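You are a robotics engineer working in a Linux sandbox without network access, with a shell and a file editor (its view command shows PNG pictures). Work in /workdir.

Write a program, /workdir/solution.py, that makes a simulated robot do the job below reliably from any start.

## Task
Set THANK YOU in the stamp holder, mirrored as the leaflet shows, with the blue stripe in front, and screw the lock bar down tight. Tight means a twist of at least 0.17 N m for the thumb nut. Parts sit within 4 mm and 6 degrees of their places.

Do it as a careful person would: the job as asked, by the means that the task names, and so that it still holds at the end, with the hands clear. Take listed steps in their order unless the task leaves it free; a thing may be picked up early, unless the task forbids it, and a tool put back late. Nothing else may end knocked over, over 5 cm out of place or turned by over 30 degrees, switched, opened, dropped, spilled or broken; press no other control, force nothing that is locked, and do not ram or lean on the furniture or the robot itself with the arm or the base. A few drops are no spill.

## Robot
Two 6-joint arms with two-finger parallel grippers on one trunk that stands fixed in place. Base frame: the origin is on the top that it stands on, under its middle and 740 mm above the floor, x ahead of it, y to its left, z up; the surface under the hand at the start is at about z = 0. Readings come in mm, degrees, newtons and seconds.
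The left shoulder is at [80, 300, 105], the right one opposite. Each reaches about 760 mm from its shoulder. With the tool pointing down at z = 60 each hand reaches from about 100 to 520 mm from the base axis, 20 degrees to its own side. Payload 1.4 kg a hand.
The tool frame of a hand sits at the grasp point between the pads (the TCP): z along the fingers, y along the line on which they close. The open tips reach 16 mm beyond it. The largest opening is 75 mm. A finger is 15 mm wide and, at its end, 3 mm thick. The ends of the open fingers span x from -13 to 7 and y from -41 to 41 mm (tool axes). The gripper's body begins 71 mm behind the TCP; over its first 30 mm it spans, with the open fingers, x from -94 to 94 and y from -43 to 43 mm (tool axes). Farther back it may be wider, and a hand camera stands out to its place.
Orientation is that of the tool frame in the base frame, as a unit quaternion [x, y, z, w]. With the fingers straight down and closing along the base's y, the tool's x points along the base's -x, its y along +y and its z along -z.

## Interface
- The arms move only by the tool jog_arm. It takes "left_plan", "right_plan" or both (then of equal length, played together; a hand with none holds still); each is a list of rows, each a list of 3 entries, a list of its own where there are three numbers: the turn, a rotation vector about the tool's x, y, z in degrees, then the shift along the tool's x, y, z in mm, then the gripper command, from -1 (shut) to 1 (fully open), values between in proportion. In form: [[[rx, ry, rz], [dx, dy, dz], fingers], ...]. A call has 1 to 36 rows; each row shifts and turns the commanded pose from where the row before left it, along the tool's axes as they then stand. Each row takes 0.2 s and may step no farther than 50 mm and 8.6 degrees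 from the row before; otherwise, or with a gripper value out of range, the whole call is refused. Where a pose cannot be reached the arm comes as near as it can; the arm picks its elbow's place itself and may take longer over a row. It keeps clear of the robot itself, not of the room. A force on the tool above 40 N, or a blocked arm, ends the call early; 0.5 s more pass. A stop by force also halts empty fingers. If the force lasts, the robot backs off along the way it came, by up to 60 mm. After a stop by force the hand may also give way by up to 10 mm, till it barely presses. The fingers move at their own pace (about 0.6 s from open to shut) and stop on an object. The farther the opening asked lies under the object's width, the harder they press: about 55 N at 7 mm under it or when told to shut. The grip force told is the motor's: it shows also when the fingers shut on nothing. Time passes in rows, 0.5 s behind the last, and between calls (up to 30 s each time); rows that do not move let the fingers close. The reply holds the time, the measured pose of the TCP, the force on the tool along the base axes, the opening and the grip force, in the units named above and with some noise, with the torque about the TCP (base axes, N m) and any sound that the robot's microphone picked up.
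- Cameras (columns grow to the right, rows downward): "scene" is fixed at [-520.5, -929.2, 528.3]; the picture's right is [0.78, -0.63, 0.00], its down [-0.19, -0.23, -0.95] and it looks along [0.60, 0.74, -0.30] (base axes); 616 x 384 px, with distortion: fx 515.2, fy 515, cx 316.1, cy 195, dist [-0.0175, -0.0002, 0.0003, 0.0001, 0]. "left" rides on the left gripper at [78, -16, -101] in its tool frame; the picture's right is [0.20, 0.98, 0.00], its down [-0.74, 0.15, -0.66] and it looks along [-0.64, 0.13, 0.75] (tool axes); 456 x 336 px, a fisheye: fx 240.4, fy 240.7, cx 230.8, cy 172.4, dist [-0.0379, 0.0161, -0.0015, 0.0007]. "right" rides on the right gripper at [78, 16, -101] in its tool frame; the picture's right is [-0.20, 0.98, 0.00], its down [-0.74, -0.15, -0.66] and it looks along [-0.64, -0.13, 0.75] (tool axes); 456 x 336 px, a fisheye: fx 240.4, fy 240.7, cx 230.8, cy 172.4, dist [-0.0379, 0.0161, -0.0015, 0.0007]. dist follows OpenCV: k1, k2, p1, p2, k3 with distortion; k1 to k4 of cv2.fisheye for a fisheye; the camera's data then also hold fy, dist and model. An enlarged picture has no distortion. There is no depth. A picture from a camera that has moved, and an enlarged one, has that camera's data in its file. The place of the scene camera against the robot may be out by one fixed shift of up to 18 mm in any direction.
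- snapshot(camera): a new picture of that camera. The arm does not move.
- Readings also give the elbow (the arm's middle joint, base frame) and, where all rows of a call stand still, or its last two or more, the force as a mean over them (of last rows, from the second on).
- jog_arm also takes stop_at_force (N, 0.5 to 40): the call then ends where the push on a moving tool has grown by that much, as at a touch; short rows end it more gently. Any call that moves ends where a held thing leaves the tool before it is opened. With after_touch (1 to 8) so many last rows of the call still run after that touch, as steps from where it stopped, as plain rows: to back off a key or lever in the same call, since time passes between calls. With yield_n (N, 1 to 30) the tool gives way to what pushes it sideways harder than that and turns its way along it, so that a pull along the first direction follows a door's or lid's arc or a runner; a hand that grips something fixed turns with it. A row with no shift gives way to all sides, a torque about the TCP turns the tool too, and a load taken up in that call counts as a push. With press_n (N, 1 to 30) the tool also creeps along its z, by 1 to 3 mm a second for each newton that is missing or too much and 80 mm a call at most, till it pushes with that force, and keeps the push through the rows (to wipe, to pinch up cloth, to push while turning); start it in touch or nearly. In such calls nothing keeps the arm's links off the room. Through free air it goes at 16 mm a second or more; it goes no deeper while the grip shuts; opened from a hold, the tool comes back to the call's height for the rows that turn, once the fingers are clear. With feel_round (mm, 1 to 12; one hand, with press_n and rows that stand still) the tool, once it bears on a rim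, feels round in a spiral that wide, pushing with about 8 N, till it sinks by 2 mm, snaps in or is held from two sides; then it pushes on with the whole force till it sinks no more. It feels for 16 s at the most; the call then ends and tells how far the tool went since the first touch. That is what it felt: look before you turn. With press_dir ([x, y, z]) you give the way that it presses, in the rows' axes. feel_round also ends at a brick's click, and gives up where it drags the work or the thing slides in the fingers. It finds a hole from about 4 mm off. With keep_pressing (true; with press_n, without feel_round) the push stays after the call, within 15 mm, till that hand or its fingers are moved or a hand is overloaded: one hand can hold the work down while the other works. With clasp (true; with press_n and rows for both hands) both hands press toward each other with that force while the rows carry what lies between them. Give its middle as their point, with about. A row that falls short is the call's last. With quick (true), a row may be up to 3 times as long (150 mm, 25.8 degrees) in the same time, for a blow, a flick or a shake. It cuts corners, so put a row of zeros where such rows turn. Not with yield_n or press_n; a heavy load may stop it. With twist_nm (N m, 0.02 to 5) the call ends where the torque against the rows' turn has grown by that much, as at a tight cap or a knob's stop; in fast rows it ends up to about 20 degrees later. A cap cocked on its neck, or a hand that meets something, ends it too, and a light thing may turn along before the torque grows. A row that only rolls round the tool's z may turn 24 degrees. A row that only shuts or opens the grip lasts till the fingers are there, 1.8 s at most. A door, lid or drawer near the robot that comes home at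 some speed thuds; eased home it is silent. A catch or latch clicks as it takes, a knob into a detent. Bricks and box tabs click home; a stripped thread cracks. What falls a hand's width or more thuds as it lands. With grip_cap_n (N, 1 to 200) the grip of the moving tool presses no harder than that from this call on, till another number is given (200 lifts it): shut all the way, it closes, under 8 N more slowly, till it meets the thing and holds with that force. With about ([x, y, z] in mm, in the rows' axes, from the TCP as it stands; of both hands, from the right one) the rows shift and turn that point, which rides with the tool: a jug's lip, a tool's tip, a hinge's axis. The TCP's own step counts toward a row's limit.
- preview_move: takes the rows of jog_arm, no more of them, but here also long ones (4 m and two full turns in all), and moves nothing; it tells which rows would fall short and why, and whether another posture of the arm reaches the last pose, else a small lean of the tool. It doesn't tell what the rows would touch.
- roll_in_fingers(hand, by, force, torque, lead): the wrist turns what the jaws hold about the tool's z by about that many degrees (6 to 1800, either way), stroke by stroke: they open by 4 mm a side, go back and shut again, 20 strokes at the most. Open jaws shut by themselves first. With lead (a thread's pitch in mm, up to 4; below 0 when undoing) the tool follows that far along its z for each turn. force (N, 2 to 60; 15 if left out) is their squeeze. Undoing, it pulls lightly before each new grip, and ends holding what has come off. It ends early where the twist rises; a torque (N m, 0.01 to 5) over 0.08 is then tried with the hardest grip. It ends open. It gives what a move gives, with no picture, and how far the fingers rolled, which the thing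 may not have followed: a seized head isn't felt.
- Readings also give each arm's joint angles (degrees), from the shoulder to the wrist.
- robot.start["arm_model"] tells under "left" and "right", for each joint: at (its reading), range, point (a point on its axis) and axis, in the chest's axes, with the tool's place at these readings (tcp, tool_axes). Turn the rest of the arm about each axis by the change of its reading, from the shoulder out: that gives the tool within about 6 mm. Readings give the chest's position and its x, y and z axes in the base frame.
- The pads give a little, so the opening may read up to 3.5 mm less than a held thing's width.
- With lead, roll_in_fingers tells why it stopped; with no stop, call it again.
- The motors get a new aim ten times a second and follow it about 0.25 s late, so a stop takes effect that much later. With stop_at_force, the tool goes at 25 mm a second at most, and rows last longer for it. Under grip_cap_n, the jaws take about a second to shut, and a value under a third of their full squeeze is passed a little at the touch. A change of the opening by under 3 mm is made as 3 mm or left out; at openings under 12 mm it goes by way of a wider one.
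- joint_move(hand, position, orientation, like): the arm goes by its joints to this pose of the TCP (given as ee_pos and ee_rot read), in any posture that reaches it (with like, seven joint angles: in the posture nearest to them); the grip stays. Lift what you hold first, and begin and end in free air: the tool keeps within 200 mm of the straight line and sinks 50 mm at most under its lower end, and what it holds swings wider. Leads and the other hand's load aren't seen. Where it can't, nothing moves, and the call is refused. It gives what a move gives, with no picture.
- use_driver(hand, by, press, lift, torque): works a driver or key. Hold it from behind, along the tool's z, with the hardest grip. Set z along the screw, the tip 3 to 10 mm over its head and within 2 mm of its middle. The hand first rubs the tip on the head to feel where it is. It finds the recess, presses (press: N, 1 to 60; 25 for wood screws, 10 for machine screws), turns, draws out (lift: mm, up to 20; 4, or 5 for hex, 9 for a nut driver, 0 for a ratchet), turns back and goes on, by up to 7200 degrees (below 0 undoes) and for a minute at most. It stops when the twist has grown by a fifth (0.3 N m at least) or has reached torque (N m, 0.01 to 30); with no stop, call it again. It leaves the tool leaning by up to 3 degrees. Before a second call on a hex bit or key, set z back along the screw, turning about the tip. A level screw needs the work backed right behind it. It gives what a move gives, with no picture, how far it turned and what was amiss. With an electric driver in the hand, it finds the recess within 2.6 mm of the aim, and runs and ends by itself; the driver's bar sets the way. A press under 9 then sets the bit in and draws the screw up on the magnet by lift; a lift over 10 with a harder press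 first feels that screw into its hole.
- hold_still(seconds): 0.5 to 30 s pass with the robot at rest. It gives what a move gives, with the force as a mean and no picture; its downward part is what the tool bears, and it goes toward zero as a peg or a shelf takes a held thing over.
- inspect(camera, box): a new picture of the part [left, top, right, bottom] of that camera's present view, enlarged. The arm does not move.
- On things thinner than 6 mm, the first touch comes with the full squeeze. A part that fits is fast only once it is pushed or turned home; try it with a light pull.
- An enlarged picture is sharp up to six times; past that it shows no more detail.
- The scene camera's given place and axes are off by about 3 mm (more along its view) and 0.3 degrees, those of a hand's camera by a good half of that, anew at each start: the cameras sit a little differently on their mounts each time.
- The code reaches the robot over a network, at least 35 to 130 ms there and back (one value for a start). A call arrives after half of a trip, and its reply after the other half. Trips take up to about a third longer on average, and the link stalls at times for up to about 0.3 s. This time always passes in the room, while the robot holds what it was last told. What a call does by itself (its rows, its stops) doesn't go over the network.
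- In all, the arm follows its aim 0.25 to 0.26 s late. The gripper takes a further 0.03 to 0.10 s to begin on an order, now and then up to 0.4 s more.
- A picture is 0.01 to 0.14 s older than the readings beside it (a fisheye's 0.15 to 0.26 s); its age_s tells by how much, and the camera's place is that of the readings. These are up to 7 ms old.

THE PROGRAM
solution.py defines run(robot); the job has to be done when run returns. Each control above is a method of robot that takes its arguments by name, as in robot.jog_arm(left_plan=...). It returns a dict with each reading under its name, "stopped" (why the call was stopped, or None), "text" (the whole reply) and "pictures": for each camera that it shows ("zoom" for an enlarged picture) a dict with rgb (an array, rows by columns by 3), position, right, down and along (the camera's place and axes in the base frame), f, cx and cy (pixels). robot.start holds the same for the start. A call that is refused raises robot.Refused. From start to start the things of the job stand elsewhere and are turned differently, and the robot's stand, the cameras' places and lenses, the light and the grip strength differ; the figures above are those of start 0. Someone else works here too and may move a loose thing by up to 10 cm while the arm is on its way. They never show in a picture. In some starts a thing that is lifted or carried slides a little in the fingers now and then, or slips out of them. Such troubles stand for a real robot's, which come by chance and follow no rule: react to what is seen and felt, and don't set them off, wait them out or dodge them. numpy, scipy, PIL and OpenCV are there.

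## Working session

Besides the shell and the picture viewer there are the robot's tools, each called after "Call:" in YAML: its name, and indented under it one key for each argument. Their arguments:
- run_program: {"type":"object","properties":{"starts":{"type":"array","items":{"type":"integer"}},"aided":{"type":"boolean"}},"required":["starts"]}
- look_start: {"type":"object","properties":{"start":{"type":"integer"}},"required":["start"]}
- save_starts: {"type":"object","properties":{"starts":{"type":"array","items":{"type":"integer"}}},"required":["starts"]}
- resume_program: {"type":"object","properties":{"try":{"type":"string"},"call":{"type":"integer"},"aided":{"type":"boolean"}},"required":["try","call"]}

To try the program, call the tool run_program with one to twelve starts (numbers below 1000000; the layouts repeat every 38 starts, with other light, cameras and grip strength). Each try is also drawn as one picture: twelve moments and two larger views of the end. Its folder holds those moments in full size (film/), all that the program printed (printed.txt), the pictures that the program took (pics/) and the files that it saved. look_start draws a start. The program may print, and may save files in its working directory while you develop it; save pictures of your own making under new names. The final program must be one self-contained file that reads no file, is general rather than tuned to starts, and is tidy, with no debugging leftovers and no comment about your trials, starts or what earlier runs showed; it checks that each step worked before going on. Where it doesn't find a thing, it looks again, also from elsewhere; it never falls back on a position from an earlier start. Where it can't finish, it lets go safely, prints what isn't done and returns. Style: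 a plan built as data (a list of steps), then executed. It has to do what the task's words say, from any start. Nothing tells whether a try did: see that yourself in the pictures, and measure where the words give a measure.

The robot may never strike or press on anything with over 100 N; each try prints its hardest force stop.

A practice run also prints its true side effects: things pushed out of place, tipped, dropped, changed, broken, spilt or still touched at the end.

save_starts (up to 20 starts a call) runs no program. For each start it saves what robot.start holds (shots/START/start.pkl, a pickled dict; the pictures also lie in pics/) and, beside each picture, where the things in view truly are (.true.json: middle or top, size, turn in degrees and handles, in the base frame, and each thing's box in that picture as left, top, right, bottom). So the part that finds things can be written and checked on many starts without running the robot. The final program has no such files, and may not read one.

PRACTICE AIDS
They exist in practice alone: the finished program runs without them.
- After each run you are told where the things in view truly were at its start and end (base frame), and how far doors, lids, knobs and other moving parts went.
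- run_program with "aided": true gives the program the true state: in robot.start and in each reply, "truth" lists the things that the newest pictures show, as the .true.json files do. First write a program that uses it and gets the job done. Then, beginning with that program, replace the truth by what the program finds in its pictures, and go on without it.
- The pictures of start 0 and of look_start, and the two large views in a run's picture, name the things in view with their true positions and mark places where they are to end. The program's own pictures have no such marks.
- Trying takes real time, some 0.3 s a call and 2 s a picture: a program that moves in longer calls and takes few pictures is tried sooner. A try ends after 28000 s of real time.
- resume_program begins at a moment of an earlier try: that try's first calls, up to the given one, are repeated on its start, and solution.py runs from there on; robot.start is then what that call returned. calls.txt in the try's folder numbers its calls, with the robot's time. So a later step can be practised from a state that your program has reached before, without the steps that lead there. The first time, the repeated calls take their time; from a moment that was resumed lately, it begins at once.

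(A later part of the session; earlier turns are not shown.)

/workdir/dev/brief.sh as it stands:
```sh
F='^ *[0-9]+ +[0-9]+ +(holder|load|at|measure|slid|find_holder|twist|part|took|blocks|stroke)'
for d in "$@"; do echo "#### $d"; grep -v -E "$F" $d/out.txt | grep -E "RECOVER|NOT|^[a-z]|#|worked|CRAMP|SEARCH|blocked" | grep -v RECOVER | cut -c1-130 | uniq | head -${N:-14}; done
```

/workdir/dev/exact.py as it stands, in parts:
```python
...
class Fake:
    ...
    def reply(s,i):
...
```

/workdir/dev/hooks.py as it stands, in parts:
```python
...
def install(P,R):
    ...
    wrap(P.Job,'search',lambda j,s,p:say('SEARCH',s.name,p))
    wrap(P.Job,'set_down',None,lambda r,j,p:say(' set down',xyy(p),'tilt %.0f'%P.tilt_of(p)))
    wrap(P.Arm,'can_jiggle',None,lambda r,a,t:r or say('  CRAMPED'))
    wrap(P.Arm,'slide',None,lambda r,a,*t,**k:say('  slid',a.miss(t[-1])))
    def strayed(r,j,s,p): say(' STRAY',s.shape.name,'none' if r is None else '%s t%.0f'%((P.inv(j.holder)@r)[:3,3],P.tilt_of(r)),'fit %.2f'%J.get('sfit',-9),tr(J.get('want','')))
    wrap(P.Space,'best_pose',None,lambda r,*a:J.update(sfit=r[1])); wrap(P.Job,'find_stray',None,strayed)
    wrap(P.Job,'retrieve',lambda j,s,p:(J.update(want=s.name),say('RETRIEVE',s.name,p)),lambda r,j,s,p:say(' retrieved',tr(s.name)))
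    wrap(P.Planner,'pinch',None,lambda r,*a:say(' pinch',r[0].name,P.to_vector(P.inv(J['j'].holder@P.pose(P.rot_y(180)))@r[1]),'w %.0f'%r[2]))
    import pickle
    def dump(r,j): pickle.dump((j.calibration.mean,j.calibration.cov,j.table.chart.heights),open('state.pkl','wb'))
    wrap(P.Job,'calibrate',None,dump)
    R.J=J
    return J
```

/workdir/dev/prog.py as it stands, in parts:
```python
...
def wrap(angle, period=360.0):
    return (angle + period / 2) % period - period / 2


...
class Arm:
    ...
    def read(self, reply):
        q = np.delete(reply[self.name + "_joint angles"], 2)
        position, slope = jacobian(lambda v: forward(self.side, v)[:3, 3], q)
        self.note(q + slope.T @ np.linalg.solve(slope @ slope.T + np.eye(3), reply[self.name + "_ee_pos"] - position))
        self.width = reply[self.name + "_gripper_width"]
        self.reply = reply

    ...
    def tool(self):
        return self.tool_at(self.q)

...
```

View /tmp/a.png

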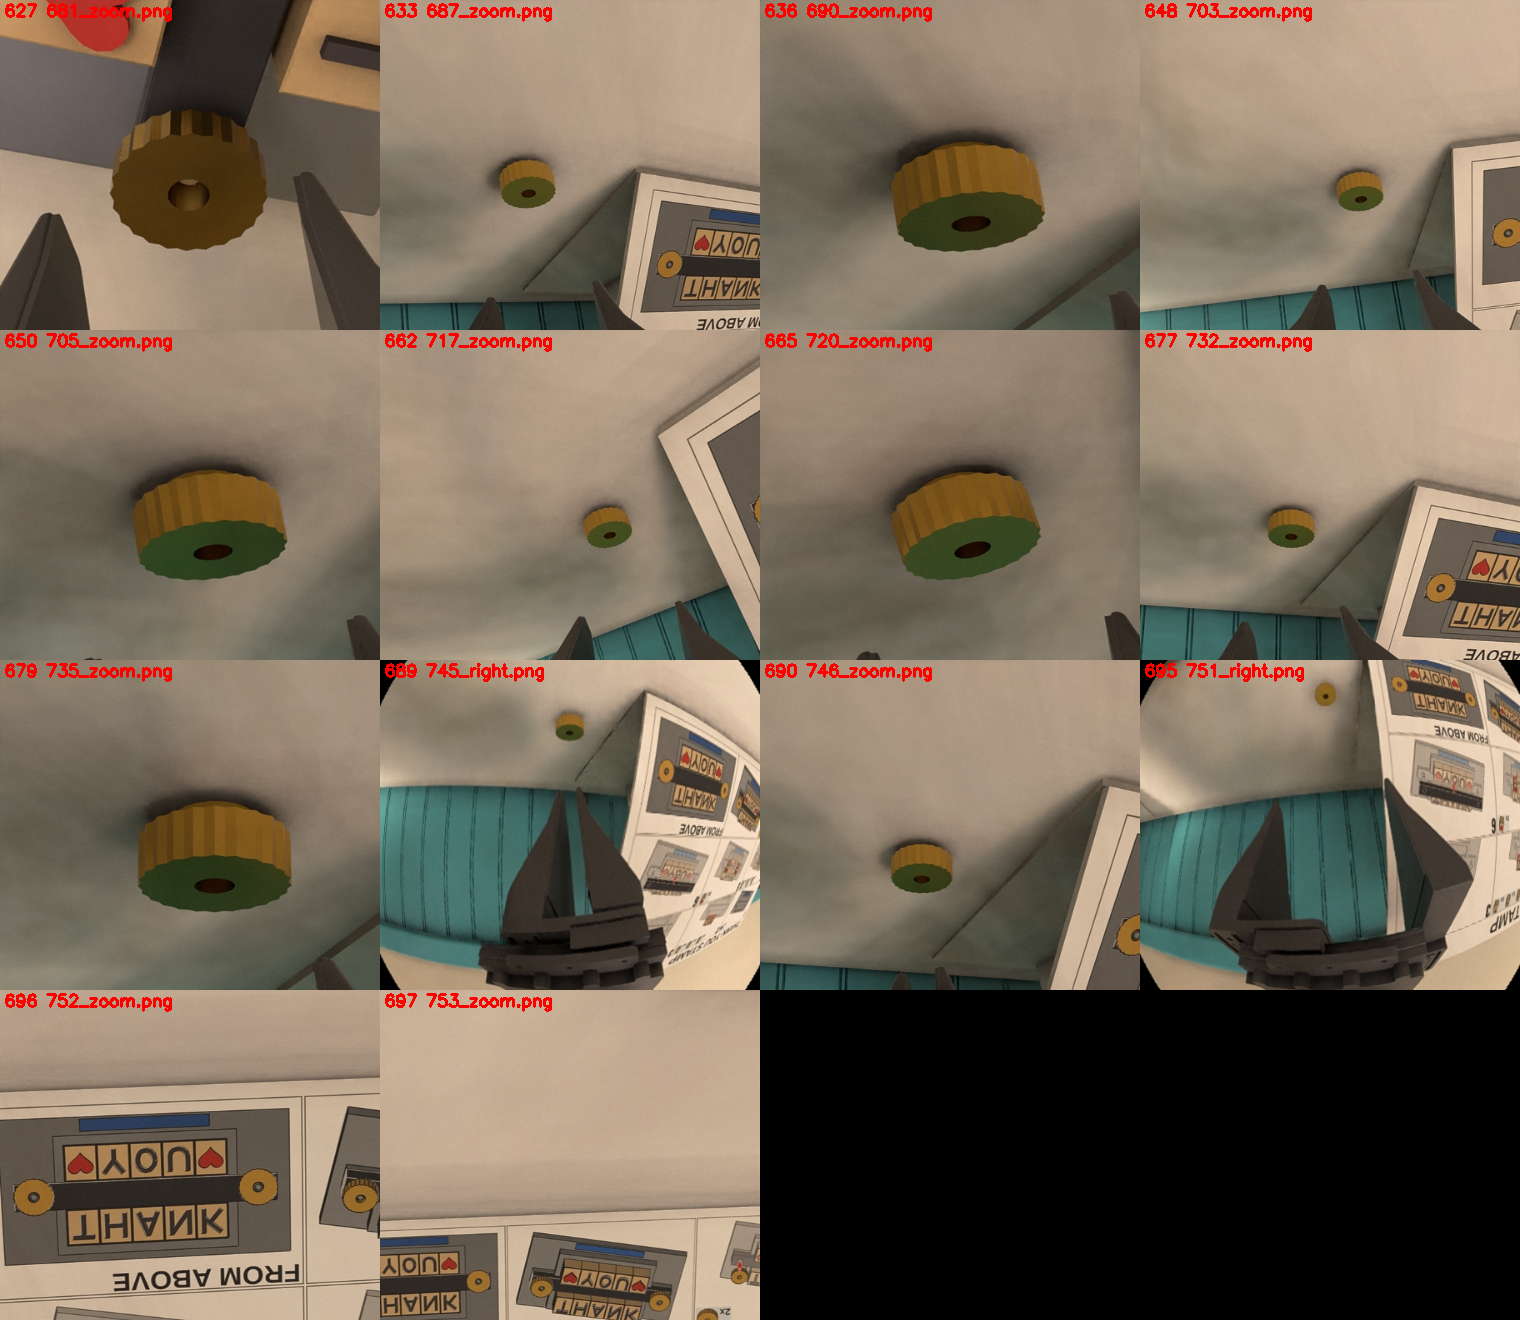

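```bash
cd /workdir; cat dev/parts/75_plan.py
```

```text
# ---------------------------------------------------------- choosing moves

LEANS = (10, 0, 20, 30, -10, -20)
TIP = 16                        # from the TCP to the fingertips
PAD = shift(1.7, 0, -10)        # from the middle of the pads to the TCP
APPROACH = shift(z=25)          # the fingers come straight down from this far above a grip
BODY = np.array([(x, y, z) for x in np.linspace(-94, 94, 9) for z in (-71, -110, -150)
                 for y in np.linspace(-47, 47, 7 if (abs(x), z) == (94, -71) else 4)])


def hand_points(opening):
    """Points on the fingers and the body of a hand, in the tool's axes."""
    heights = [16, 9, 2, -10, -20, -30, -36, -42, -47]
    sections = [np.interp(heights, [row[0] for row in FINGER[::-1]], [row[k] for row in FINGER[::-1]]) for k in (1, 2, 3)]
    return np.vstack([BODY, [[x, side * (opening / 2 + y), z] for z, back, front, thick in zip(heights, *sections)
                             for x in np.linspace(back, front, 4) for y in (0, thick) for side in (-1, 1)]])


def body_points(shape):
    counts = np.ceil((np.array(shape.high) - shape.low) / 12).astype(int) + 1
    return np.array(list(itertools.product(*map(np.linspace, shape.low, shape.high, counts))))


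def copies(shape, place):
    """The places that look the same as this one."""
    return [place @ flat(0, 0, turn) for turn in range(0, 360, 360 // shape.turns)]


@dataclass(eq=False)
class Grasp:
    arm: Arm
    reach: np.ndarray       # the pose of the open hand, in the thing's axes
    pose: np.ndarray        # and of the shut one, to which the thing aligns itself
    width: float
    effort: float


@dataclass
class Move:
    """Take a thing from source and bring it to target; last tells whether that is its goal."""
    effort: float
    grasp: Grasp
    source: np.ndarray
    target: np.ndarray
    last: bool = False


class Planner:
    """Chooses the arm and the grip for a thing, and a place to set it down where one grip will not do."""
    DETOUR = 6.0

    def __init__(self, table, arms):
        self.table, self.arms, self.failures = table, arms, []

    def avoid(self, arm, tool, penalty):
        """From now on, poses like this one count as more awkward."""
        self.failures.append((arm, tool, penalty))

    def grasps(self, shape, turns, leans, sways=(0,), offsets=(0,), away=0):
        """Grips on a thing on the table; away is the side of its x on which it will have no neighbour."""
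        grasps = []
        for arm, turn, lean, sway, offset in itertools.product(self.arms, turns, leans, sways, offsets):
            overhang = max(.2 * (lean - 10) * away * np.cos(np.radians(turn)), 0)
            height = shape.grip_height + .09 * abs(lean) + .08 * abs(sway)
            pads = flat(away * min(2 + overhang, 5), 0, turn) @ tool_down(offset, 0, height, 0, lean)
            effort = (.025 * abs(lean - shape.lean) + .1 * max(abs(lean) - 25, 0) + .3 * (turn % 180 > 0) + .6 * overhang
                      + .006 * sway ** 2 + .3 * abs(offset))
            grasps.append(Grasp(arm, pads @ pose(rot_x(sway)) @ PAD, pads @ PAD, 2 * shape.high[1 if turn % 180 == 0 else 0], effort))
        return grasps

    def effort(self, arm, tool, lift, opening, boxes):
        """How awkward it is to have the tool at this pose, coming from where lift would shift it."""
        joints = [arm.joints_for(tool), arm.joints_for(lift @ tool)]
        room = min(map(joint_room, joints))
        if room < 3:
            return np.inf
        gap = min(gap_to_robot(arm.side, q) for q in joints)
        points = arm.body_at(joints[0], hand_points(opening))
        if gap < -3 or (clear := clearance(points, boxes)) < -1.5 or (crowding := self.table.chart.crowding(points)) > 14:
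            return np.inf
        penalties = [penalty if np.trace(tool[:3, :3].T @ bad[:3, :3]) > 2.975 else penalty / 8
                     for other, bad, penalty in self.failures if other is arm and apart(tool, bad) < 40]
        return (.1 * max(10 - room, 0) + .08 * max(55 - joints[0][2], 0) + .015 * max(35 - gap, 0) ** 2 + sum(penalties)
                + .3 * max(5 - clear, 0) ** 2 + crowding)

    def options(self, grasps, places, boxes, taking=False, lift=APPROACH):
        """For each grasp that can be had: the effort at the easiest of these places, and that place."""
        best = {grasp: min(((self.effort(grasp.arm, place @ (grasp.reach if taking else grasp.pose), lift, grasp.width + 9, boxes),
                             place) for place in places), key=lambda option: option[0]) for grasp in grasps}
        return {grasp: option for grasp, option in best.items() if option[0] < np.inf}

    @staticmethod
    def join(sources, targets, last=False):
        moves = [Move(grasp.effort + sources[grasp][0] + targets[grasp][0], grasp, sources[grasp][1], targets[grasp][1], last)
                 for grasp in sources if grasp in targets]
        return min(moves, key=lambda move: move.effort, default=None)

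    @staticmethod
    def easiest(options, count=3):
        """The few easiest grasps of each arm."""
        ranked = sorted(options, key=lambda grasp: options[grasp][0] + grasp.effort)
        return [grasp for side in SIDES.values() for grasp in [g for g in ranked if g.arm.side == side][:count]]

    def is_free(self, shape, place, boxes):
        points = apply(place, body_points(shape))
        return self.table.chart.height(points, 10).max() < 30 and clearance(points + (0, 0, 10), boxes) > 10

    def free_spots(self, shape, near, boxes, count=8):
        """Bare places to set a thing down, each at every turn, beginning with those near a point."""
        grid = np.array(list(itertools.product(np.arange(160, 480, 25), np.arange(-650, 651, 25))), float)
        ease = np.min([abs(norm(grid - arm_foot(side)[:2], 1) - 340) for side in SIDES.values()], 0)
        taken = []
        for point in grid[np.argsort(norm(grid - near, 1) + 1.5 * ease)]:
            if len(taken) < count and self.table.chart.height(point, 10) < 30 and all(norm(point - other) > 55 for other in taken):
                places = [flat(*point, yaw) for yaw in range(0, 360 // shape.turns, 30)]
                places = [place for place in places if self.is_free(shape, place, boxes)]
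                if places:
                    taken.append(point)
                    yield places

    def removals(self, thing, near, boxes):
        """For one free spot after another: the moves that bring a thing there."""
        shape = thing.shape
        grasps = self.grasps(shape, shape.grips, LEANS + (40, -30), shape.sways, (0, -4, 4))
        sources = self.options(grasps, copies(shape, thing.place), self.table.obstacles(thing.place), True)
        for places in self.free_spots(shape, near, boxes, 12):
            moves = [self.join(sources, self.options(self.easiest(sources), copies(shape, place), boxes)) for place in places]
            yield [move for move in moves if move]

    def next_move(self, thing, targets):
        """The move that takes a thing to one of the targets, or the first of two."""
        if not targets:
            raise Trouble("its goal is out of reach")
        shape, boxes = thing.shape, self.table.obstacles(thing.place)
        best = self.join(self.options(targets, copies(shape, thing.place), boxes, True), targets, True)
        least, floor = best.effort if best else np.inf, min(effort + grasp.effort for grasp, (effort, _) in targets.items())
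        spots = self.removals(thing, next(iter(targets.values()))[1][:2, 3], boxes)
        while least > floor + self.DETOUR and (moves := next(spots, None)) is not None:
            for first in moves:
                second = self.join(self.options(self.easiest(targets), copies(shape, first.target), boxes, True), targets)
                if second and first.effort + second.effort + self.DETOUR / 2 < least:
                    best, least = first, first.effort + second.effort + self.DETOUR / 2
        if best is None:
            raise Trouble("it is out of reach")
        return best

    def fitting(self, thing, goals, lift, away):
        """The next move toward one of these places in the holder."""
        grasps = self.grasps(thing.shape, (0, 180), LEANS, away=away)
        return self.next_move(thing, self.options(grasps, goals, self.table.loose_boxes(thing.place), lift=lift))

    def righting(self, thing):
        """The next move toward tipping a fallen thing over."""
        shape, boxes = thing.shape, self.table.obstacles(thing.place)
        goals = [place @ shape.tipped for places in self.free_spots(shape, thing.place[:2, 3], boxes) for place in places]
        grasps = self.grasps(shape, (0,), np.negative(shape.tipping_leans)) + self.grasps(shape, (180,), shape.tipping_leans)
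        return self.next_move(thing, self.options(grasps, goals, boxes) if goals else {})

    def aside(self, thing, middle, radius):
        """The move that takes a thing out of a circle."""
        room = box((-radius, -radius, 0), (radius, radius, 5), flat(*middle, 0))
        spots = self.removals(thing, thing.place[:2, 3], self.table.obstacles(thing.place) + [room])
        moves = list(itertools.chain(*itertools.islice(filter(None, spots), 3)))
        if not moves:
            raise Trouble(f"{thing.shape.name} is out of reach")
        return min(moves, key=lambda move: move.effort)

    def pinch(self, solid, place):
        """The arm, the pose of its tool and the width of the best grip on a solid that lies anyhow."""
        points, normals = apply(place, solid.points), solid.normals @ place[:3, :3].T
        boxes = self.table.all_boxes()
        grips = []
        for yaw, lean, sway, along, bite in itertools.product(
                range(0, 360, 15), LEANS, (0, -18, 18), range(-60, 61, 20) if solid.shape is BAR else (0,), range(8, -9, -3)):
            tool = tool_down(*apply(place, (along, 0, 0)), yaw, lean) @ pose(rot_x(sway)) @ shift(z=bite - TIP)
            (x, y, z), across = apply(inv(tool), points).T, normals @ tool[:3, 1]
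            between = (abs(x) < 7) & (z < TIP - 1)
            contact = min(np.maximum(side * across[between] - .8, 0).sum() for side in (-1, 1)) / .2 * solid.patch
            if contact > 15 and np.ptp(y[between]) < 42:
                grips.append((200 / contact + .02 * (abs(lean) + abs(sway) + abs(along)),
                              tool @ shift(y=(y[between].min() + y[between].max()) / 2), np.ptp(y[between])))
        best = (np.inf, None)
        for (cost, tool, width), arm in itertools.product(sorted(grips, key=lambda grip: grip[0]), self.arms):
            if cost < best[0]:
                effort = sum(self.effort(arm, tool, APPROACH, width + play, boxes) for play in (0, 12)) / 2
                best = min(best, (cost + effort, arm, tool, width), key=lambda option: option[0])
        if best[1] is None:
            raise Trouble("the fingers cannot get at it")
        return best[1:]

    def spot_for(self, load):
        """A place on the table for what a hand holds."""
        arm, boxes, best = load.arm, self.table.obstacles(), (np.inf, None)
        for places in self.free_spots(load.shape, arm.tool[:2, 3], boxes):
            for place in itertools.chain(*(copies(load.shape, place) for place in places)):
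                effort = self.effort(arm, place @ inv(load.held), APPROACH, arm.width + 10, boxes)
                best = min(best, (effort, place), key=lambda option: option[0])
            if best[0] < 1:
                break
        if best[1] is None:
            raise Trouble("no room to set it down")
        return best[1]
```

```bash
cd /workdir; cat dev/wrapper.py; cp dev/wrapper.py solution.py; cp dev/prog.py dev/versions/v055.py; python - <<'E'
s=open('dev/hooks.py').read()
if 'GRIP' not in s:
    s=s.replace("    import pickle\n","""    def gripped(r,a,o,**k):
        if o==0: say('  GRIP w%.1f tool'%a.width,a.tool[:3,3],'dir',a.tool[:3,2]*10,'f',np.array(a.reply[a.name+'_force']))
    wrap(P.Arm,'grip',None,gripped)
    wrap(P.Eyes,'measure',None,lambda r,e,a,s,*b:r is not None and say('  at table',r[:3,3],[t['centre'] for t in R.truth if 'centre' in t and np.hypot(*(t['centre'][:2]-r[:2,3]))<25]))
    import pickle
""")
    open('dev/hooks.py','w').write(s)
E
```

```text
import sys; sys.path.insert(0,'/workdir/dev')
import prog, tracer
run=tracer.traced(prog,None)
```

Call:
run_program:
  starts: [176,178,182,187,214,193]
  aided: true

```text
start 176: the program ran to its end; ended at 1147 s after 663 calls; force stops 0; side effects: none; picture: runs/055_start176/film.png
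truly, at the start (base frame, mm): stamp holder middle [357.0, 35.0, 21.0], turned -87.0 degrees; letter t block middle [367.0, -113.0, 17.0], turned -164.0 degrees; letter h block middle [254.0, -150.0, 17.0], turned -74.0 degrees; letter a block middle [225.0, -315.0, 17.0], turned -55.0 degrees; letter n block middle [323.0, -167.0, 17.0], turned 51.0 degrees; letter k block middle [215.0, -105.0, 17.0], turned 89.0 degrees; heart block middle [200.0, 223.0, 17.0], turned -91.0 degrees; letter y block middle [277.0, -95.0, 17.0], turned 24.0 degrees; letter o block middle [450.0, -122.0, 17.0], turned -172.0 degrees; letter u block middle [249.0, 43.0, 17.0], turned -35.0 degrees; heart block middle [180.0, 73.0, 17.0], turned -155.0 degrees; lock bar middle [452.0, 13.0, 6.0], turned -92.0 degrees; thumb nut middle [108.0, -112.0, 7.0], turned -179.0 degrees; thumb nut middle [513.0, -218.0, 7.0], turned 116.0 degrees; lantern post middle [435.0, -383.0, 80.0], turned 90.0 degrees; letter v block middle [325.0, 265.0, 17.0], turned -89.0 degrees
truly, at the end (base frame, mm): stamp holder middle [357.0, 35.0, 21.0], turned -87.0 degrees; letter t block middle [385.0, -4.0, 29.0], turned -87.0 degrees; letter h block middle [384.0, 16.0, 29.0], turned -87.0 degrees; letter a block middle [383.0, 36.0, 29.0], turned -87.0 degrees; letter n block middle [381.0, 56.0, 29.0], turned 93.0 degrees; letter k block middle [380.0, 76.0, 29.0], turned -87.0 degrees; heart block middle [337.0, 75.0, 29.0], turned -87.0 degrees; letter y block middle [341.0, 14.0, 29.0], turned -87.0 degrees; letter o block middle [339.0, 34.0, 29.0], turned -86.0 degrees; letter u block middle [338.0, 54.0, 29.0], turned -87.0 degrees; heart block middle [341.0, -6.0, 29.0], turned -87.0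 degrees; lock bar middle [361.0, 36.0, 24.0], turned -87.0 degrees; thumb nut middle [365.0, -34.0, 42.0], turned 120.0 degrees; thumb nut middle [536.0, -209.0, 7.0], turned 47.0 degrees; pink mailer middle [112.0, 690.0, 2.0], turned -90.0 degrees; pink mailer back wall middle [203.0, 690.0, 2.0], turned to -0.0 degrees (shut 90.0, open 0.0)
truly, parts that move: pink mailer back wall turns from 90 (shut) to 0 (open) degrees: -0 at the start, -0 to -0 on the way, -0 at the end; pink mailer right back ear turns from 90 (shut) to 0 (open) degrees: 0 at the start, 0 to 0 on the way, 0 at the end; pink mailer right outer wall turns from 90 (shut) to 0 (open) degrees: -0 at the start, -0 to -0 on the way, -0 at the end; pink mailer right lid wing turns from 90 (shut) to 0 (open) degrees: 0 at the start, 0 to 0 on the way, 0 at the end
Not done: put the left nut on; tighten the right nut; tighten the left nut

start 178: the program ran to its end; ended at 1903 s after 945 calls; force stops 0; side effects: none; picture: runs/055_start178/film.png
truly, at the start (base frame, mm): stamp holder middle [278.0, 41.0, 21.0], turned -93.0 degrees; letter t block middle [266.0, -152.0, 17.0], turned 166.0 degrees; letter h block middle [188.0, 34.0, 17.0], turned -59.0 degrees; letter a block middle [107.0, 125.0, 17.0], turned -87.0 degrees; letter n block middle [78.0, 49.0, 17.0], turned 104.0 degrees; heart block middle [263.0, 227.0, 17.0], turned 94.0 degrees; letter y block middle [341.0, -123.0, 17.0], turned 82.0 degrees; letter o block middle [134.0, 49.0, 17.0], turned -149.0 degrees; letter u block middle [252.0, -94.0, 17.0], turned 30.0 degrees; heart block middle [269.0, 174.0, 17.0], turned -36.0 degrees; lock bar middle [386.0, -17.0, 6.0], turned -91.0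 degrees; thumb nut middle [327.0, 173.0, 7.0], turned -151.0 degrees; thumb nut middle [409.0, -189.0, 7.0], turned -2.0 degrees; lantern post middle [385.0, -383.0, 80.0], turned 90.0 degrees; lantern post middle [385.0, -431.0, 80.0], turned 90.0 degrees; letter v block middle [275.0, 265.0, 17.0], turned -89.0 degrees
truly, at the end (base frame, mm): stamp holder middle [277.0, 41.0, 21.0], turned -93.0 degrees; letter t block middle [300.0, 0.0, 29.0], turned -93.0 degrees; letter h block middle [301.0, 20.0, 29.0], turned -93.0 degrees; letter a block middle [302.0, 40.0, 29.0], turned -93.0 degrees; letter n block middle [303.0, 60.0, 29.0], turned 87.0 degrees; letter k block middle [304.0, 80.0, 29.0], turned -93.0 degrees; heart block middle [261.0, 83.0, 29.0], turned -92.0 degrees; letter y block middle [258.0, 22.0, 29.0], turned -93.0 degrees; letter o block middle [259.0, 42.0, 29.0], turned -93.0 degrees; letter u block middle [260.0, 63.0, 29.0], turned -92.0 degrees; heart block middle [257.0, 2.0, 29.0], turned -93.0 degrees; lock bar middle [281.0, 41.0, 24.0], turned -93.0 degrees; thumb nut middle [284.0, 111.0, 36.0], turned 104.0 degrees; thumb nut middle [277.0, -29.0, 36.0], turned 161.0 degrees; pink mailer back wall middle [153.0, 690.0, 2.0], turned to -0.0 degrees (shut 90.0, open 0.0); pink mailer middle [62.0, 690.0, 2.0], turned -90.0 degrees
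truly, parts that move: pink mailer back wall turns from 90 (shut) to 0 (open) degrees: -0 at the start, -0 to -0 on the way, -0 at the end; pink mailer right back ear turns from 90 (shut) to 0 (open) degrees: 0 at the start, 0 to 0 on the way, 0 at the end; pink mailer right lid wing turns from 90 (shut) to 0 (open) degrees: 0 at the start, 0 to 0 on the way, 0 at the end
THANK YOU is set and the lock bar is tight.

start 182: the program ran to its end; ended at 2083 s after 1056 calls; force stops 1, the hardest at 42 N; side effects: none; picture: runs/055_start182/film.png
truly, at the start (base frame, mm): stamp holder middle [363.0, 23.0, 21.0], turned 85.0 degrees; letter t block middle [267.0, -8.0, 17.0], turned 103.0 degrees; letter h block middle [219.0, -59.0, 17.0], turned 112.0 degrees; letter a block middle [433.0, -298.0, 17.0], turned -93.0 degrees; letter n block middle [237.0, 206.0, 17.0], turned 65.0 degrees; heart block middle [154.0, 262.0, 17.0], turned 160.0 degrees; letter y block middle [166.0, -33.0, 17.0], turned -25.0 degrees; letter o block middle [371.0, -277.0, 17.0], turned -178.0 degrees; letter u block middle [137.0, 49.0, 17.0], turned 74.0 degrees; heart block middle [462.0, -217.0, 17.0], turned 81.0 degrees; lock bar middle [455.0, -57.0, 6.0], turned -89.0 degrees; thumb nut middle [402.0, -186.0, 7.0], turned 8.0 degrees; thumb nut middle [281.0, -250.0, 7.0], turned -47.0 degrees; letter e block middle [325.0, -295.0, 17.0], turned -87.0 degrees; letter v block middle [325.0, 215.0, 17.0], turned -89.0 degrees; lantern post middle [435.0, -433.0, 80.0], turned 90.0 degrees
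truly, at the end (base frame, mm): stamp holder middle [360.0, 20.0, 21.0], turned -98.0 degrees; letter t block middle [379.0, -24.0, 29.0], turned -98.0 degrees; letter h block middle [382.0, -4.0, 29.0], turned 82.0 degrees; letter a block middle [384.0, 16.0, 29.0], turned -99.0 degrees; letter n block middle [387.0, 36.0, 29.0], turned -98.0 degrees; letter k block middle [390.0, 56.0, 29.0], turned -97.0 degrees; heart block middle [347.0, 62.0, 29.0], turned -98.0 degrees; letter y block middle [339.0, 2.0, 29.0], turned -98.0 degrees; letter o block middle [342.0, 22.0, 29.0], turned -99.0 degrees; letter u block middle [345.0, 42.0, 29.0], turned -98.0 degrees; heart block middle [336.0, -18.0, 29.0], turned -98.0 degrees; lock bar middle [363.0, 19.0, 24.0], turned -98.0 degrees; thumb nut middle [353.0, -50.0, 36.0], turned -79.0 degrees; thumb nut middle [373.0, 88.0, 36.0], turned 75.0 degrees; pink mailer middle [112.0, 640.0, 2.0], turned -90.0 degrees; pink mailer left outer wall middle [112.0, 765.0, 2.0], turned to -0.0 degrees (shut 90.0, open 0.0)
truly, parts that move: pink mailer left outer wall turns from 90 (shut) to 0 (open) degrees: -0 at the start, -0 to -0 on the way, -0 at the end; pink mailer front wall turns from 90 (shut) to 0 (open) degrees: 0 at the start, 0 to 0 on the way, 0 at the end; pink mailer right back ear turns from 90 (shut) to 0 (open) degrees: 0 at the start, 0 to 0 on the way, 0 at the end; pink mailer back wall turns from 90 (shut) to 0 (open) degrees: -0 at the start, -0 to -0 on the way, -0 at the end; pink mailer right outer wall turns from 90 (shut) to 0 (open) degrees: -0 at the start, -0 to -0 on the way, -0 at the end; pink mailer right lid wing turns from 90 (shut) to 0 (open) degrees: 0 at the start, 0 to 0 on the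 way, 0 at the end; pink mailer right inner wall turns from 90 (shut) to 0 (open) degrees: 0 at the start, 0 to 0 on the way, 0 at the end
THANK YOU is set and the lock bar is tight.

start 187: the program ran to its end; ended at 1809 s after 879 calls; force stops 0; side effects: none; picture: runs/055_start187/film.png
truly, at the start (base frame, mm): stamp holder middle [334.0, 32.0, 21.0], turned -112.0 degrees; letter t block middle [306.0, -119.0, 17.0], turned -153.0 degrees; letter h block middle [396.0, 235.0, 17.0], turned -87.0 degrees; letter a block middle [446.0, -104.0, 17.0], turned -125.0 degrees; letter n block middle [333.0, 193.0, 17.0], turned 152.0 degrees; letter k block middle [255.0, 359.0, 17.0], turned 133.0 degrees; heart block middle [230.0, 226.0, 17.0], turned 127.0 degrees; letter y block middle [202.0, -49.0, 17.0], turned -168.0 degrees; letter o block middle [506.0, -164.0, 17.0], turned 30.0 degrees; letter u block middle [148.0, 132.0, 17.0], turned 56.0 degrees; heart block middle [448.0, 314.0, 17.0], turned -23.0 degrees; lock bar middle [453.0, 120.0, 6.0], turned -81.0 degrees; thumb nut middle [158.0, 44.0, 7.0], turned 60.0 degrees; thumb nut middle [114.0, -12.0, 7.0], turned -135.0 degrees; letter v block middle [325.0, 315.0, 17.0], turned -89.0 degrees; letter e block middle [325.0, -195.0, 17.0], turned -87.0 degrees
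truly, at the end (base frame, mm): stamp holder middle [334.0, 32.0, 21.0], turned -111.0 degrees; letter t block middle [343.0, -15.0, 29.0], turned -111.0 degrees; letter h block middle [350.0, 4.0, 29.0], turned 69.0 degrees; letter a block middle [357.0, 22.0, 29.0], turned -112.0 degrees; letter n block middle [365.0, 41.0, 29.0], turned 68.0 degrees; letter k block middle [372.0, 60.0, 29.0], turned -111.0 degrees; heart block middle [302.0, 1.0, 29.0], turned -111.0 degrees; letter y block middle [309.0, 19.0, 29.0], turned -111.0 degrees; letter o block middle [317.0, 38.0, 29.0], turned -111.0 degrees; letter u block middle [324.0, 57.0, 29.0], turned -111.0 degrees; heart block middle [332.0, 76.0, 29.0], turned -111.0 degrees; lock bar middle [337.0, 30.0, 24.0], turned -111.0 degrees; thumb nut middle [363.0, 96.0, 36.0], turned -74.0 degrees; thumb nut middle [312.0, -34.0, 36.0], turned 14.0 degrees; pink mailer middle [112.0, 740.0, 2.0], turned -90.0 degrees; pink mailer right outer wall middle [112.0, 615.0, 2.0], turned to -0.0 degrees (shut 90.0, open 0.0)
truly, parts that move: pink mailer right outer wall turns from 90 (shut) to 0 (open) degrees: -0 at the start, -0 to -0 on the way, -0 at the end; pink mailer right inner wall turns from 90 (shut) to 0 (open) degrees: 0 at the start, 0 to 0 on the way, 0 at the end; pink mailer right back ear turns from 90 (shut) to 0 (open) degrees: 0 at the start, 0 to 0 on the way, 0 at the end; pink mailer right lid wing turns from 90 (shut) to 0 (open) degrees: 0 at the start, 0 to 0 on the way, 0 at the end; pink mailer back wall turns from 90 (shut) to 0 (open) degrees: -0 at the start, -0 to -0 on the way, -0 at the end
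THANK YOU is set and the lock bar is tight.

start 214: the program ran to its end; ended at 1944 s after 971 calls; force stops 0; side effects: none; picture: runs/055_start214/film.png
truly, at the start (base frame, mm): stamp holder middle [357.0, 35.0, 21.0], turned -87.0 degrees; letter t block middle [367.0, -113.0, 17.0], turned -164.0 degrees; letter h block middle [254.0, -150.0, 17.0], turned -74.0 degrees; letter a block middle [225.0, -315.0, 17.0], turned -55.0 degrees; letter n block middle [323.0, -167.0, 17.0], turned 51.0 degrees; letter k block middle [215.0, -105.0, 17.0], turned 89.0 degrees; letter y block middle [277.0, -95.0, 17.0], turned 24.0 degrees; letter o block middle [450.0, -122.0, 17.0], turned -172.0 degrees; letter u block middle [249.0, 43.0, 17.0], turned -35.0 degrees; heart block middle [180.0, 73.0, 17.0], turned -155.0 degrees; lock bar middle [452.0, 13.0, 6.0], turned -92.0 degrees; thumb nut middle [108.0, -112.0, 7.0], turned -179.0 degrees; thumb nut middle [513.0, -218.0, 7.0], turned 116.0 degrees; lantern post middle [435.0, -383.0, 80.0], turned 90.0 degrees; letter v block middle [325.0, 265.0, 17.0], turned -89.0 degrees; letter e block middle [325.0, -245.0, 17.0], turned -87.0 degrees
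truly, at the end (base frame, mm): stamp holder middle [356.0, 35.0, 21.0], turned -87.0 degrees; letter t block middle [383.0, -4.0, 29.0], turned -87.0 degrees; letter h block middle [382.0, 16.0, 29.0], turned -87.0 degrees; letter a block middle [381.0, 36.0, 29.0], turned -87.0 degrees; letter n block middle [380.0, 56.0, 29.0], turned 93.0 degrees; letter k block middle [379.0, 76.0, 29.0], turned -87.0 degrees; heart block middle [336.0, 74.0, 29.0], turned -87.0 degrees; letter y block middle [339.0, 14.0, 29.0], turned -87.0 degrees; letter o block middle [338.0, 34.0, 29.0], turned -87.0 degrees; letter u block middle [337.0, 54.0, 29.0], turned -87.0 degrees; heart block middle [340.0, -6.0, 29.0], turned -87.0 degrees; lock bar middle [360.0, 36.0, 24.0], turned -87.0 degrees; thumb nut middle [363.0, -34.0, 36.0], turned 106.0 degrees; thumb nut middle [356.0, 105.0, 36.0], turned -57.0 degrees; pink mailer middle [112.0, 690.0, 2.0], turned -90.0 degrees; pink mailer back wall middle [203.0, 690.0, 2.0], turned to -0.0 degrees (shut 90.0, open 0.0)
truly, parts that move: pink mailer right back ear turns from 90 (shut) to 0 (open) degrees: 0 at the start, 0 to 0 on the way, 0 at the end; pink mailer lid turns from 90 (shut) to 0 (open) degrees: -0 at the start, -0 to -0 on the way, -0 at the end; pink mailer right lid wing turns from 90 (shut) to 0 (open) degrees: 0 at the start, 0 to 0 on the way, 0 at the end; pink mailer right outer wall turns from 90 (shut) to 0 (open) degrees: -0 at the start, -0 to -0 on the way, -0 at the end; pink mailer back wall turns from 90 (shut) to 0 (open) degrees: -0 at the start, -0 to -0 on the way, -0 at the end
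THANK YOU is set and the lock bar is tight.

start 193: the simulator could not run this start; take another
```

```bash
cd /workdir; sed -n '/===== put the left nut/,$p' runs/055_start176/out.txt | cut -c1-170 | head -50; echo; sed -n '/===== put the left nut/,/===== tigh/p' runs/055_start214/out.txt | cut -c1-170 | head -16; grep -B6 -A3 "40 N" runs/055_start182/out.txt | cut -c1-150 | head -12
```

```text
 612 1083 ===== put the left nut on
 612 1083 move nut right turn 0 lean 40 sway 0 (518 -218 30) -> (360 150 0) effort 7.3 DETOUR
 620 1097   slid [ 0.1  0.3  0.5  1.3 -2.5 -2.4]
 621 1097   measure 0.73 1.00 s0.4 [ 0.2  0.6  0.3 -0.8 -0.6 -0.3]
 621 1097   at table [ 516.4 -221.8    0. ] [[513.0, -218.0, 7.0]]
 624 1106   GRIP w0.0 tool [ 506.6 -228.3   22.6] dir [ 5.6  3.2 -7.7] f [ 0.5  1.  -1.2]
put the left nut on: the grip missed it
 624 1106 RECOVER
 628 1113 move nut right turn 0 lean 40 sway 0 (517 -221 5) -> (360 150 0) effort 6.4 DETOUR
 634 1120   measure 0.74 1.00 s0.7 [-0.1  1.2  0.1 21.   6.5  0.8]
 634 1120   at table [ 537.9 -212.3    0. ] [[536.0, -209.0, 7.0]]
 634 1120 NOT THERE nut
put the left nut on: it is out of reach
 634 1120 RECOVER
 635 1122 SEARCH nut [ 537.9 -212.3]
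 638 1122   fallen fallen block 20 (452 -377 -1) 0.44 0.76 z-0.1
put the left nut on: it is out of reach
 638 1122 RECOVER
 639 1125 SEARCH nut [ 538.4 -212.3]
 642 1125   fallen fallen block 20 (452 -377 0) 0.44 0.76 z-0.6
put the left nut on: it is out of reach
 642 1125 RECOVER
 643 1128 SEARCH nut [ 538.6 -212.4]
 646 1128   fallen fallen block 20 (453 -377 1) 0.43 0.78 z-1.8
put the left nut on: it is out of reach
 646 1128 RECOVER
 647 1130 SEARCH nut [ 538.6 -212.3]
 650 1130   fallen fallen block 20 (453 -377 0) 0.43 0.76 z-0.5
put the left nut on: it is out of reach
 650 1130 RECOVER
 651 1133 SEARCH nut [ 538.8 -212.3]
 654 1133   fallen fallen block 20 (453 -377 -0) 0.45 0.76 z-0.4
put the left nut on: it is out of reach
 654 1133 RECOVER
 655 1136 SEARCH nut [ 538.8 -212.4]
 658 1136   fallen fallen block 20 (453 -377 1) 0.43 0.78 z-2.0
put the left nut on: it is out of reach
 658 1136 RECOVER
 659 1138 ===== take the hands away
 659 1138 RECOVER
Not done: put the left nut on; tighten the right nut; tighten the left nut
END clock 1147 calls 663 pics 237 cpu 60 mem 259

 638 1140 ===== put the left nut on
 638 1140 move nut right turn 0 lean 40 sway 0 (517 -218 -0) -> (335 150 0) effort 8.0 DETOUR
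 644 1152   slid [ 0.2  0.3  0.3  0.9 -0.3 -3.1]
 645 1152   measure 0.51 1.00 s0.8 [-0.1  0.2  0.  -1.6  0.1  1.2]
 645 1152   at table [ 517.9 -220.2    0. ] [[513.0, -218.0, 7.0]]
 648 1160   GRIP w22.9 tool [ 505.7 -220.1   20.8] dir [ 6.4 -0.  -7.7] f [ 1.  -1.1  0.3]
 648 1160  took w22.9 [ 0.2 -0.4 -0.1  0.6  0.   1. ]
 650 1163   load 0.62 0.75 s0.0 [ 0.3  1.5 -0.   3.   0.8 -0.5] [-0.   0.2  0.   0.2  1.1  0.3]
 655 1172   load 0.69 0.75 s0.0 [ 0.4  1.5 -0.   2.5 -0.1 -0.7] [ 0.   0.3 -0.   0.3  1.1  0.3]
 658 1180   at [334.7 151.    2.2]
 660 1184  set down (335 150 0) tilt 0
 660 1184 move nut left turn 0 lean 0 sway 0 (335 151 60) -> (361 105 -86) effort 0.0 last
 672 1209   slid [ 0.   0.2  0.1  0.5 -2.1 -1.9]
 673 1209   measure 0.71 1.00 s0.6 [ 0.4  0.1  0.  -0.1 -0.2  1.2]
 673 1209   at table [335.1 151.8   0. ] [[332.0, 152.0, 7.0]]
 676 1217   GRIP w23.1 tool [333.7 150.7  21.6] dir [ -0.   0. -10.] f [-0.1  0.7 -0.2]
```

```bash
cd /workdir; grep -n "grip_height\|^FINGER\|^ROUND" dev/parts/*.py | cut -c1-190; grep -n "^FINGER" -A3 dev/prog.py; sed -n '/^class Nut/,/^BLOCKS/p' dev/parts/30_shapes.py | grep -v "^$" | head -70; grep -h "^ *[0-9]* *[0-9]* move \(nut\|bar\)" runs/04[2-9]_*/out.txt runs/05[025]_*/out.txt | awk '{print $4,"lean",$9,$NF}' | sort | uniq -c | sort -k2,2 -k4,4n | tr '\n' ';'
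```

```text
dev/parts/20_view.py:4:FINGER = [(16, -7, 6, 3), (-10, -28, 8, 8), (-30, -52, 10, 15), (-47, -94, 13, 22), (-72, -94, 18, 34)]
dev/parts/30_shapes.py:106:    grips, grip_height, lean, sways = (0, 90, 180, 270), 23, 10, (0, -14, 14, -28, 28)
dev/parts/30_shapes.py:144:    grips, grip_height, lean, sways = (0,), 12.5, 5, (0,)
dev/parts/30_shapes.py:157:    grips, grip_height, lean, sways = (0,), 11.5, 0, (0, -10, 10)
dev/parts/30_shapes.py:187:    def __init__(self, shape, lying, grip_height, turns=1, grips=(0, 180), tip=rot_y(-74), tipping_leans=(34, 42)):
dev/parts/30_shapes.py:189:        self.grip_height, self.turns, self.grips, self.tipping_leans = grip_height, turns, grips, tipping_leans
dev/parts/30_shapes.py:207:ROUND = (NUT, NUT_ON_HEAD)
dev/parts/75_plan.py:64:            height = shape.grip_height + .09 * abs(lean) + .08 * abs(sway)
dev/parts/85_job.py:259:        held[1, 3] -= apply(held, (0, 0, shape.grip_height))[1]
dev/parts/85_job.py:394:        slid[3:] += np.cross(np.radians(slid[:3]), (0, 0, load.shape.grip_height))
dev/parts/85_job.py:563:        return self.holder @ nut.place @ tool_down(0, 0, NUT.grip_height + lift, yaw) @ PAD
199:FINGER = [(16, -7, 6, 3), (-10, -28, 8, 8), (-30, -52, 10, 15), (-47, -94, 13, 22), (-72, -94, 18, 34)]
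200-PALM = corners((-94, -47, -100), (16, 47, -68))
201-
202-
class Nut:
    """A knurled thumb nut."""
    name, turns = "nut", 12
    rough, depth_error, turn_error = .4, .01, (2, 2, 1000)
    low, high = (-12.5, -12.5, 0), (12.5, 12.5, 13)
    radius, hole, boss, boss_radius = 12.2, 3.2, 3.9, 6.8
    grips, grip_height, lean, sways = (0,), 11.5, 0, (0, -10, 10)
    def edges(self, eye):
        edges = drum_edges(self.radius, (self.boss, self.high[2]), eye, BRASS, 48)
        if eye[2] < self.boss + .25 * norm(eye):
            edges += drum_edges(self.boss_radius, (0, self.boss), eye, BRASS if eye[2] > -.5 * norm(eye) else FOLD, 48)[:-1]
        if abs(eye[2] - self.boss) > .15 * norm(eye):
            edges.append(round_edge((0, 0, self.high[2] * (eye[2] > 0)), self.hole, 1, FOLD, 20))
        return np.vstack(edges)
class Wood:
    """The body of a block as a plain box, whatever its glyph; on a side, the glyph is at its +x end."""
    name = "block"
    def __init__(self, length, width, top, bottom=0):
        self.low, self.high = (-length / 2, -width / 2, bottom), (length / 2, width / 2, top)
    def edges(self, eye):
        return np.vstack(box_edges(self.low, self.high, eye, WOOD, FOLD, (1.2, 1.2, 5), .5))
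class Fallen:
    """A shape that is not on its foot, but has the pose lying.
    Turned by tip and let go, it drops onto its foot, or onto a side if it was upside down.
    """
    rough, depth_error, turn_error = .25, .005, (1, 1, 1)
    lean, sways = 0, (0, -14, 14)
    def __init__(self, shape, lying, grip_height, turns=1, grips=(0, 180), tip=rot_y(-74), tipping_leans=(34, 42)):
        self.shape, self.lying, self.name = shape, lying, "fallen " + shape.name
        self.grip_height, self.turns, self.grips, self.tipping_leans = grip_height, turns, grips, tipping_leans
        self.low, self.high = (tuple(end(bounds(shape, lying), 0)) for end in (np.min, np.max))
        self.tipped = shift(z=-bounds(self, pose(tip))[:, 2].min()) @ pose(tip)
    def edges(self, eye):
        edges = self.shape.edges(apply(inv(self.lying), eye))
        edges[:, :9] = (edges[:, :9].reshape(-1, 3) @ self.lying[:3, :3].T).reshape(-1, 9)
        edges[:, :3] += self.lying[:3, 3]
        return edges
BLOCKS = {name: Block(name) for name in list(STROKES) + ["heart"]}
      2 bar lean -30 DETOUR;      1 bar lean 0 DETOUR;     10 bar lean 0 last;     54 bar lean 10 last;      5 bar lean 20 DETOUR;     23 bar lean 20 last;      1 bar lean 40 DETOUR;      3 nut lean -30 DETOUR;      1 nut lean -20 DETOUR;     11 nut lean -20 last;     14 nut lean -10 last;      2 nut lean 0 DETOUR;    140 nut lean 0 last;      6 nut lean 10 last;     21 nut lean 20 last;      7 nut lean 30 last;      3 nut lean 40 DETOUR;
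```

```bash
cd /workdir; tail -8 dev/parts/30_shapes.py; grep -n "def crowding" -A8 dev/prog.py; grep -B7 -A4 "force on the tool" runs/055_start182/out.txt | cut -c1-150 | head -16; N=12 sh dev/brief.sh runs/055_start1[78]?
```

```text
BAR, NUT = Bar(), Nut()
FALLEN_BLOCKS = [Fallen(Wood(30, 24, 20), pose(), 12), Fallen(Wood(30, 20, 24), pose(), 16),
                 Fallen(Wood(20, 24, 33, 3), pose(), 25, 2, Block.grips)]
NUT_ON_RIM = Fallen(NUT, pose(rot_y(90), (-10, 0, NUT.radius)), 10)
NUT_ON_HEAD = Fallen(NUT, pose(rot_y(180), (0, 0, NUT.high[2])), 8, 12, (0,))
BAR_ON_SIDE = Fallen(BAR, pose(rot_x(90), (0, 6, 8.75)), 17, 2, (0,), rot_x(48), (0, 10, -10))
ROUND = (NUT, NUT_ON_HEAD)
FALLEN = {BAR: [BAR_ON_SIDE], NUT: [NUT_ON_RIM, NUT_ON_HEAD]} | dict.fromkeys(BLOCKS.values(), FALLEN_BLOCKS)
1373:    def crowding(self, points):
1374-        """How much of a body reaches into, or close to, what stands higher than the parts of the stamp."""
1375-        z = np.maximum(points[:, 2], CLEAR)
1376-        return sum(weight * (self.height(points, margin) > z).sum() for margin, weight in ((0, .8), (10, .5), (30, .12)))
1377-
1378-
1379-@dataclass(eq=False)
1380-class Thing:
1381-    shape: object
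 642 1134   holder 0.44 0.43 s1.2 [ 0.7  0.1  0.1  0.9 -0.1 -0.1] 
 643 1140   at [ 0.1 -0.2  0.   0.7 -0.7 45.6]
 644 1144   at [ 0.1  0.  -0.   0.4 -0.5 39.7]
 645 1150   at [-0.3 -0.1 -0.1  1.8  0.1 34. ]
 645 1150   rubbed tcp z 59.0 TRUE bar[1 1 41 y0 t1]
 646 1153   at [-0.  -0.1  0.   1.3 -0.  33.3]
 647 1153   load 0.42 0.65 s0.0 [ 4.   0.2  0.1 -0.9  1.  -1.2] [-0.   0.1 -0.  -0.6 -1.6 -0.4]
   #648 jog_arm: stopped in row 1 (right hand): the force on the tool passed its limit at 42 N (the readings are from after the stop); the commanded p
check both rows and put the lock bar on: stopped in row 1 (right hand): the force on the tool passed its limit at 42 N (the readings are from after th
 648 1154 RECOVER
 651 1158 ===== get the lock bar down onto the rib
 651 1158  stroke left (0, 0)
 663 1182   holder 0.46 0.59 s2.1 [ 1.7 -0.2  0.2 -1.1  0.7  0.7] 
#### runs/055_start176
put the left nut on: the grip missed it
 634 1120 NOT THERE nut
put the left nut on: it is out of reach
 635 1122 SEARCH nut [ 537.9 -212.3]
put the left nut on: it is out of reach
 639 1125 SEARCH nut [ 538.4 -212.3]
put the left nut on: it is out of reach
 643 1128 SEARCH nut [ 538.6 -212.4]
put the left nut on: it is out of reach
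 647 1130 SEARCH nut [ 538.6 -212.3]
put the left nut on: it is out of reach
 651 1133 SEARCH nut [ 538.8 -212.3]
#### runs/055_start178
set T: it does not go in
#### runs/055_start182
turn the blue stripe to the front: the holder is not to be seen
   #648 jog_arm: stopped in row 1 (right hand): the force on the tool passed its limit at 42 N (the readings are from after the st
check both rows and put the lock bar on: stopped in row 1 (right hand): the force on the tool passed its limit at 42 N (the readin
put the left nut on: the holder is not to be seen
#### runs/055_start187
```

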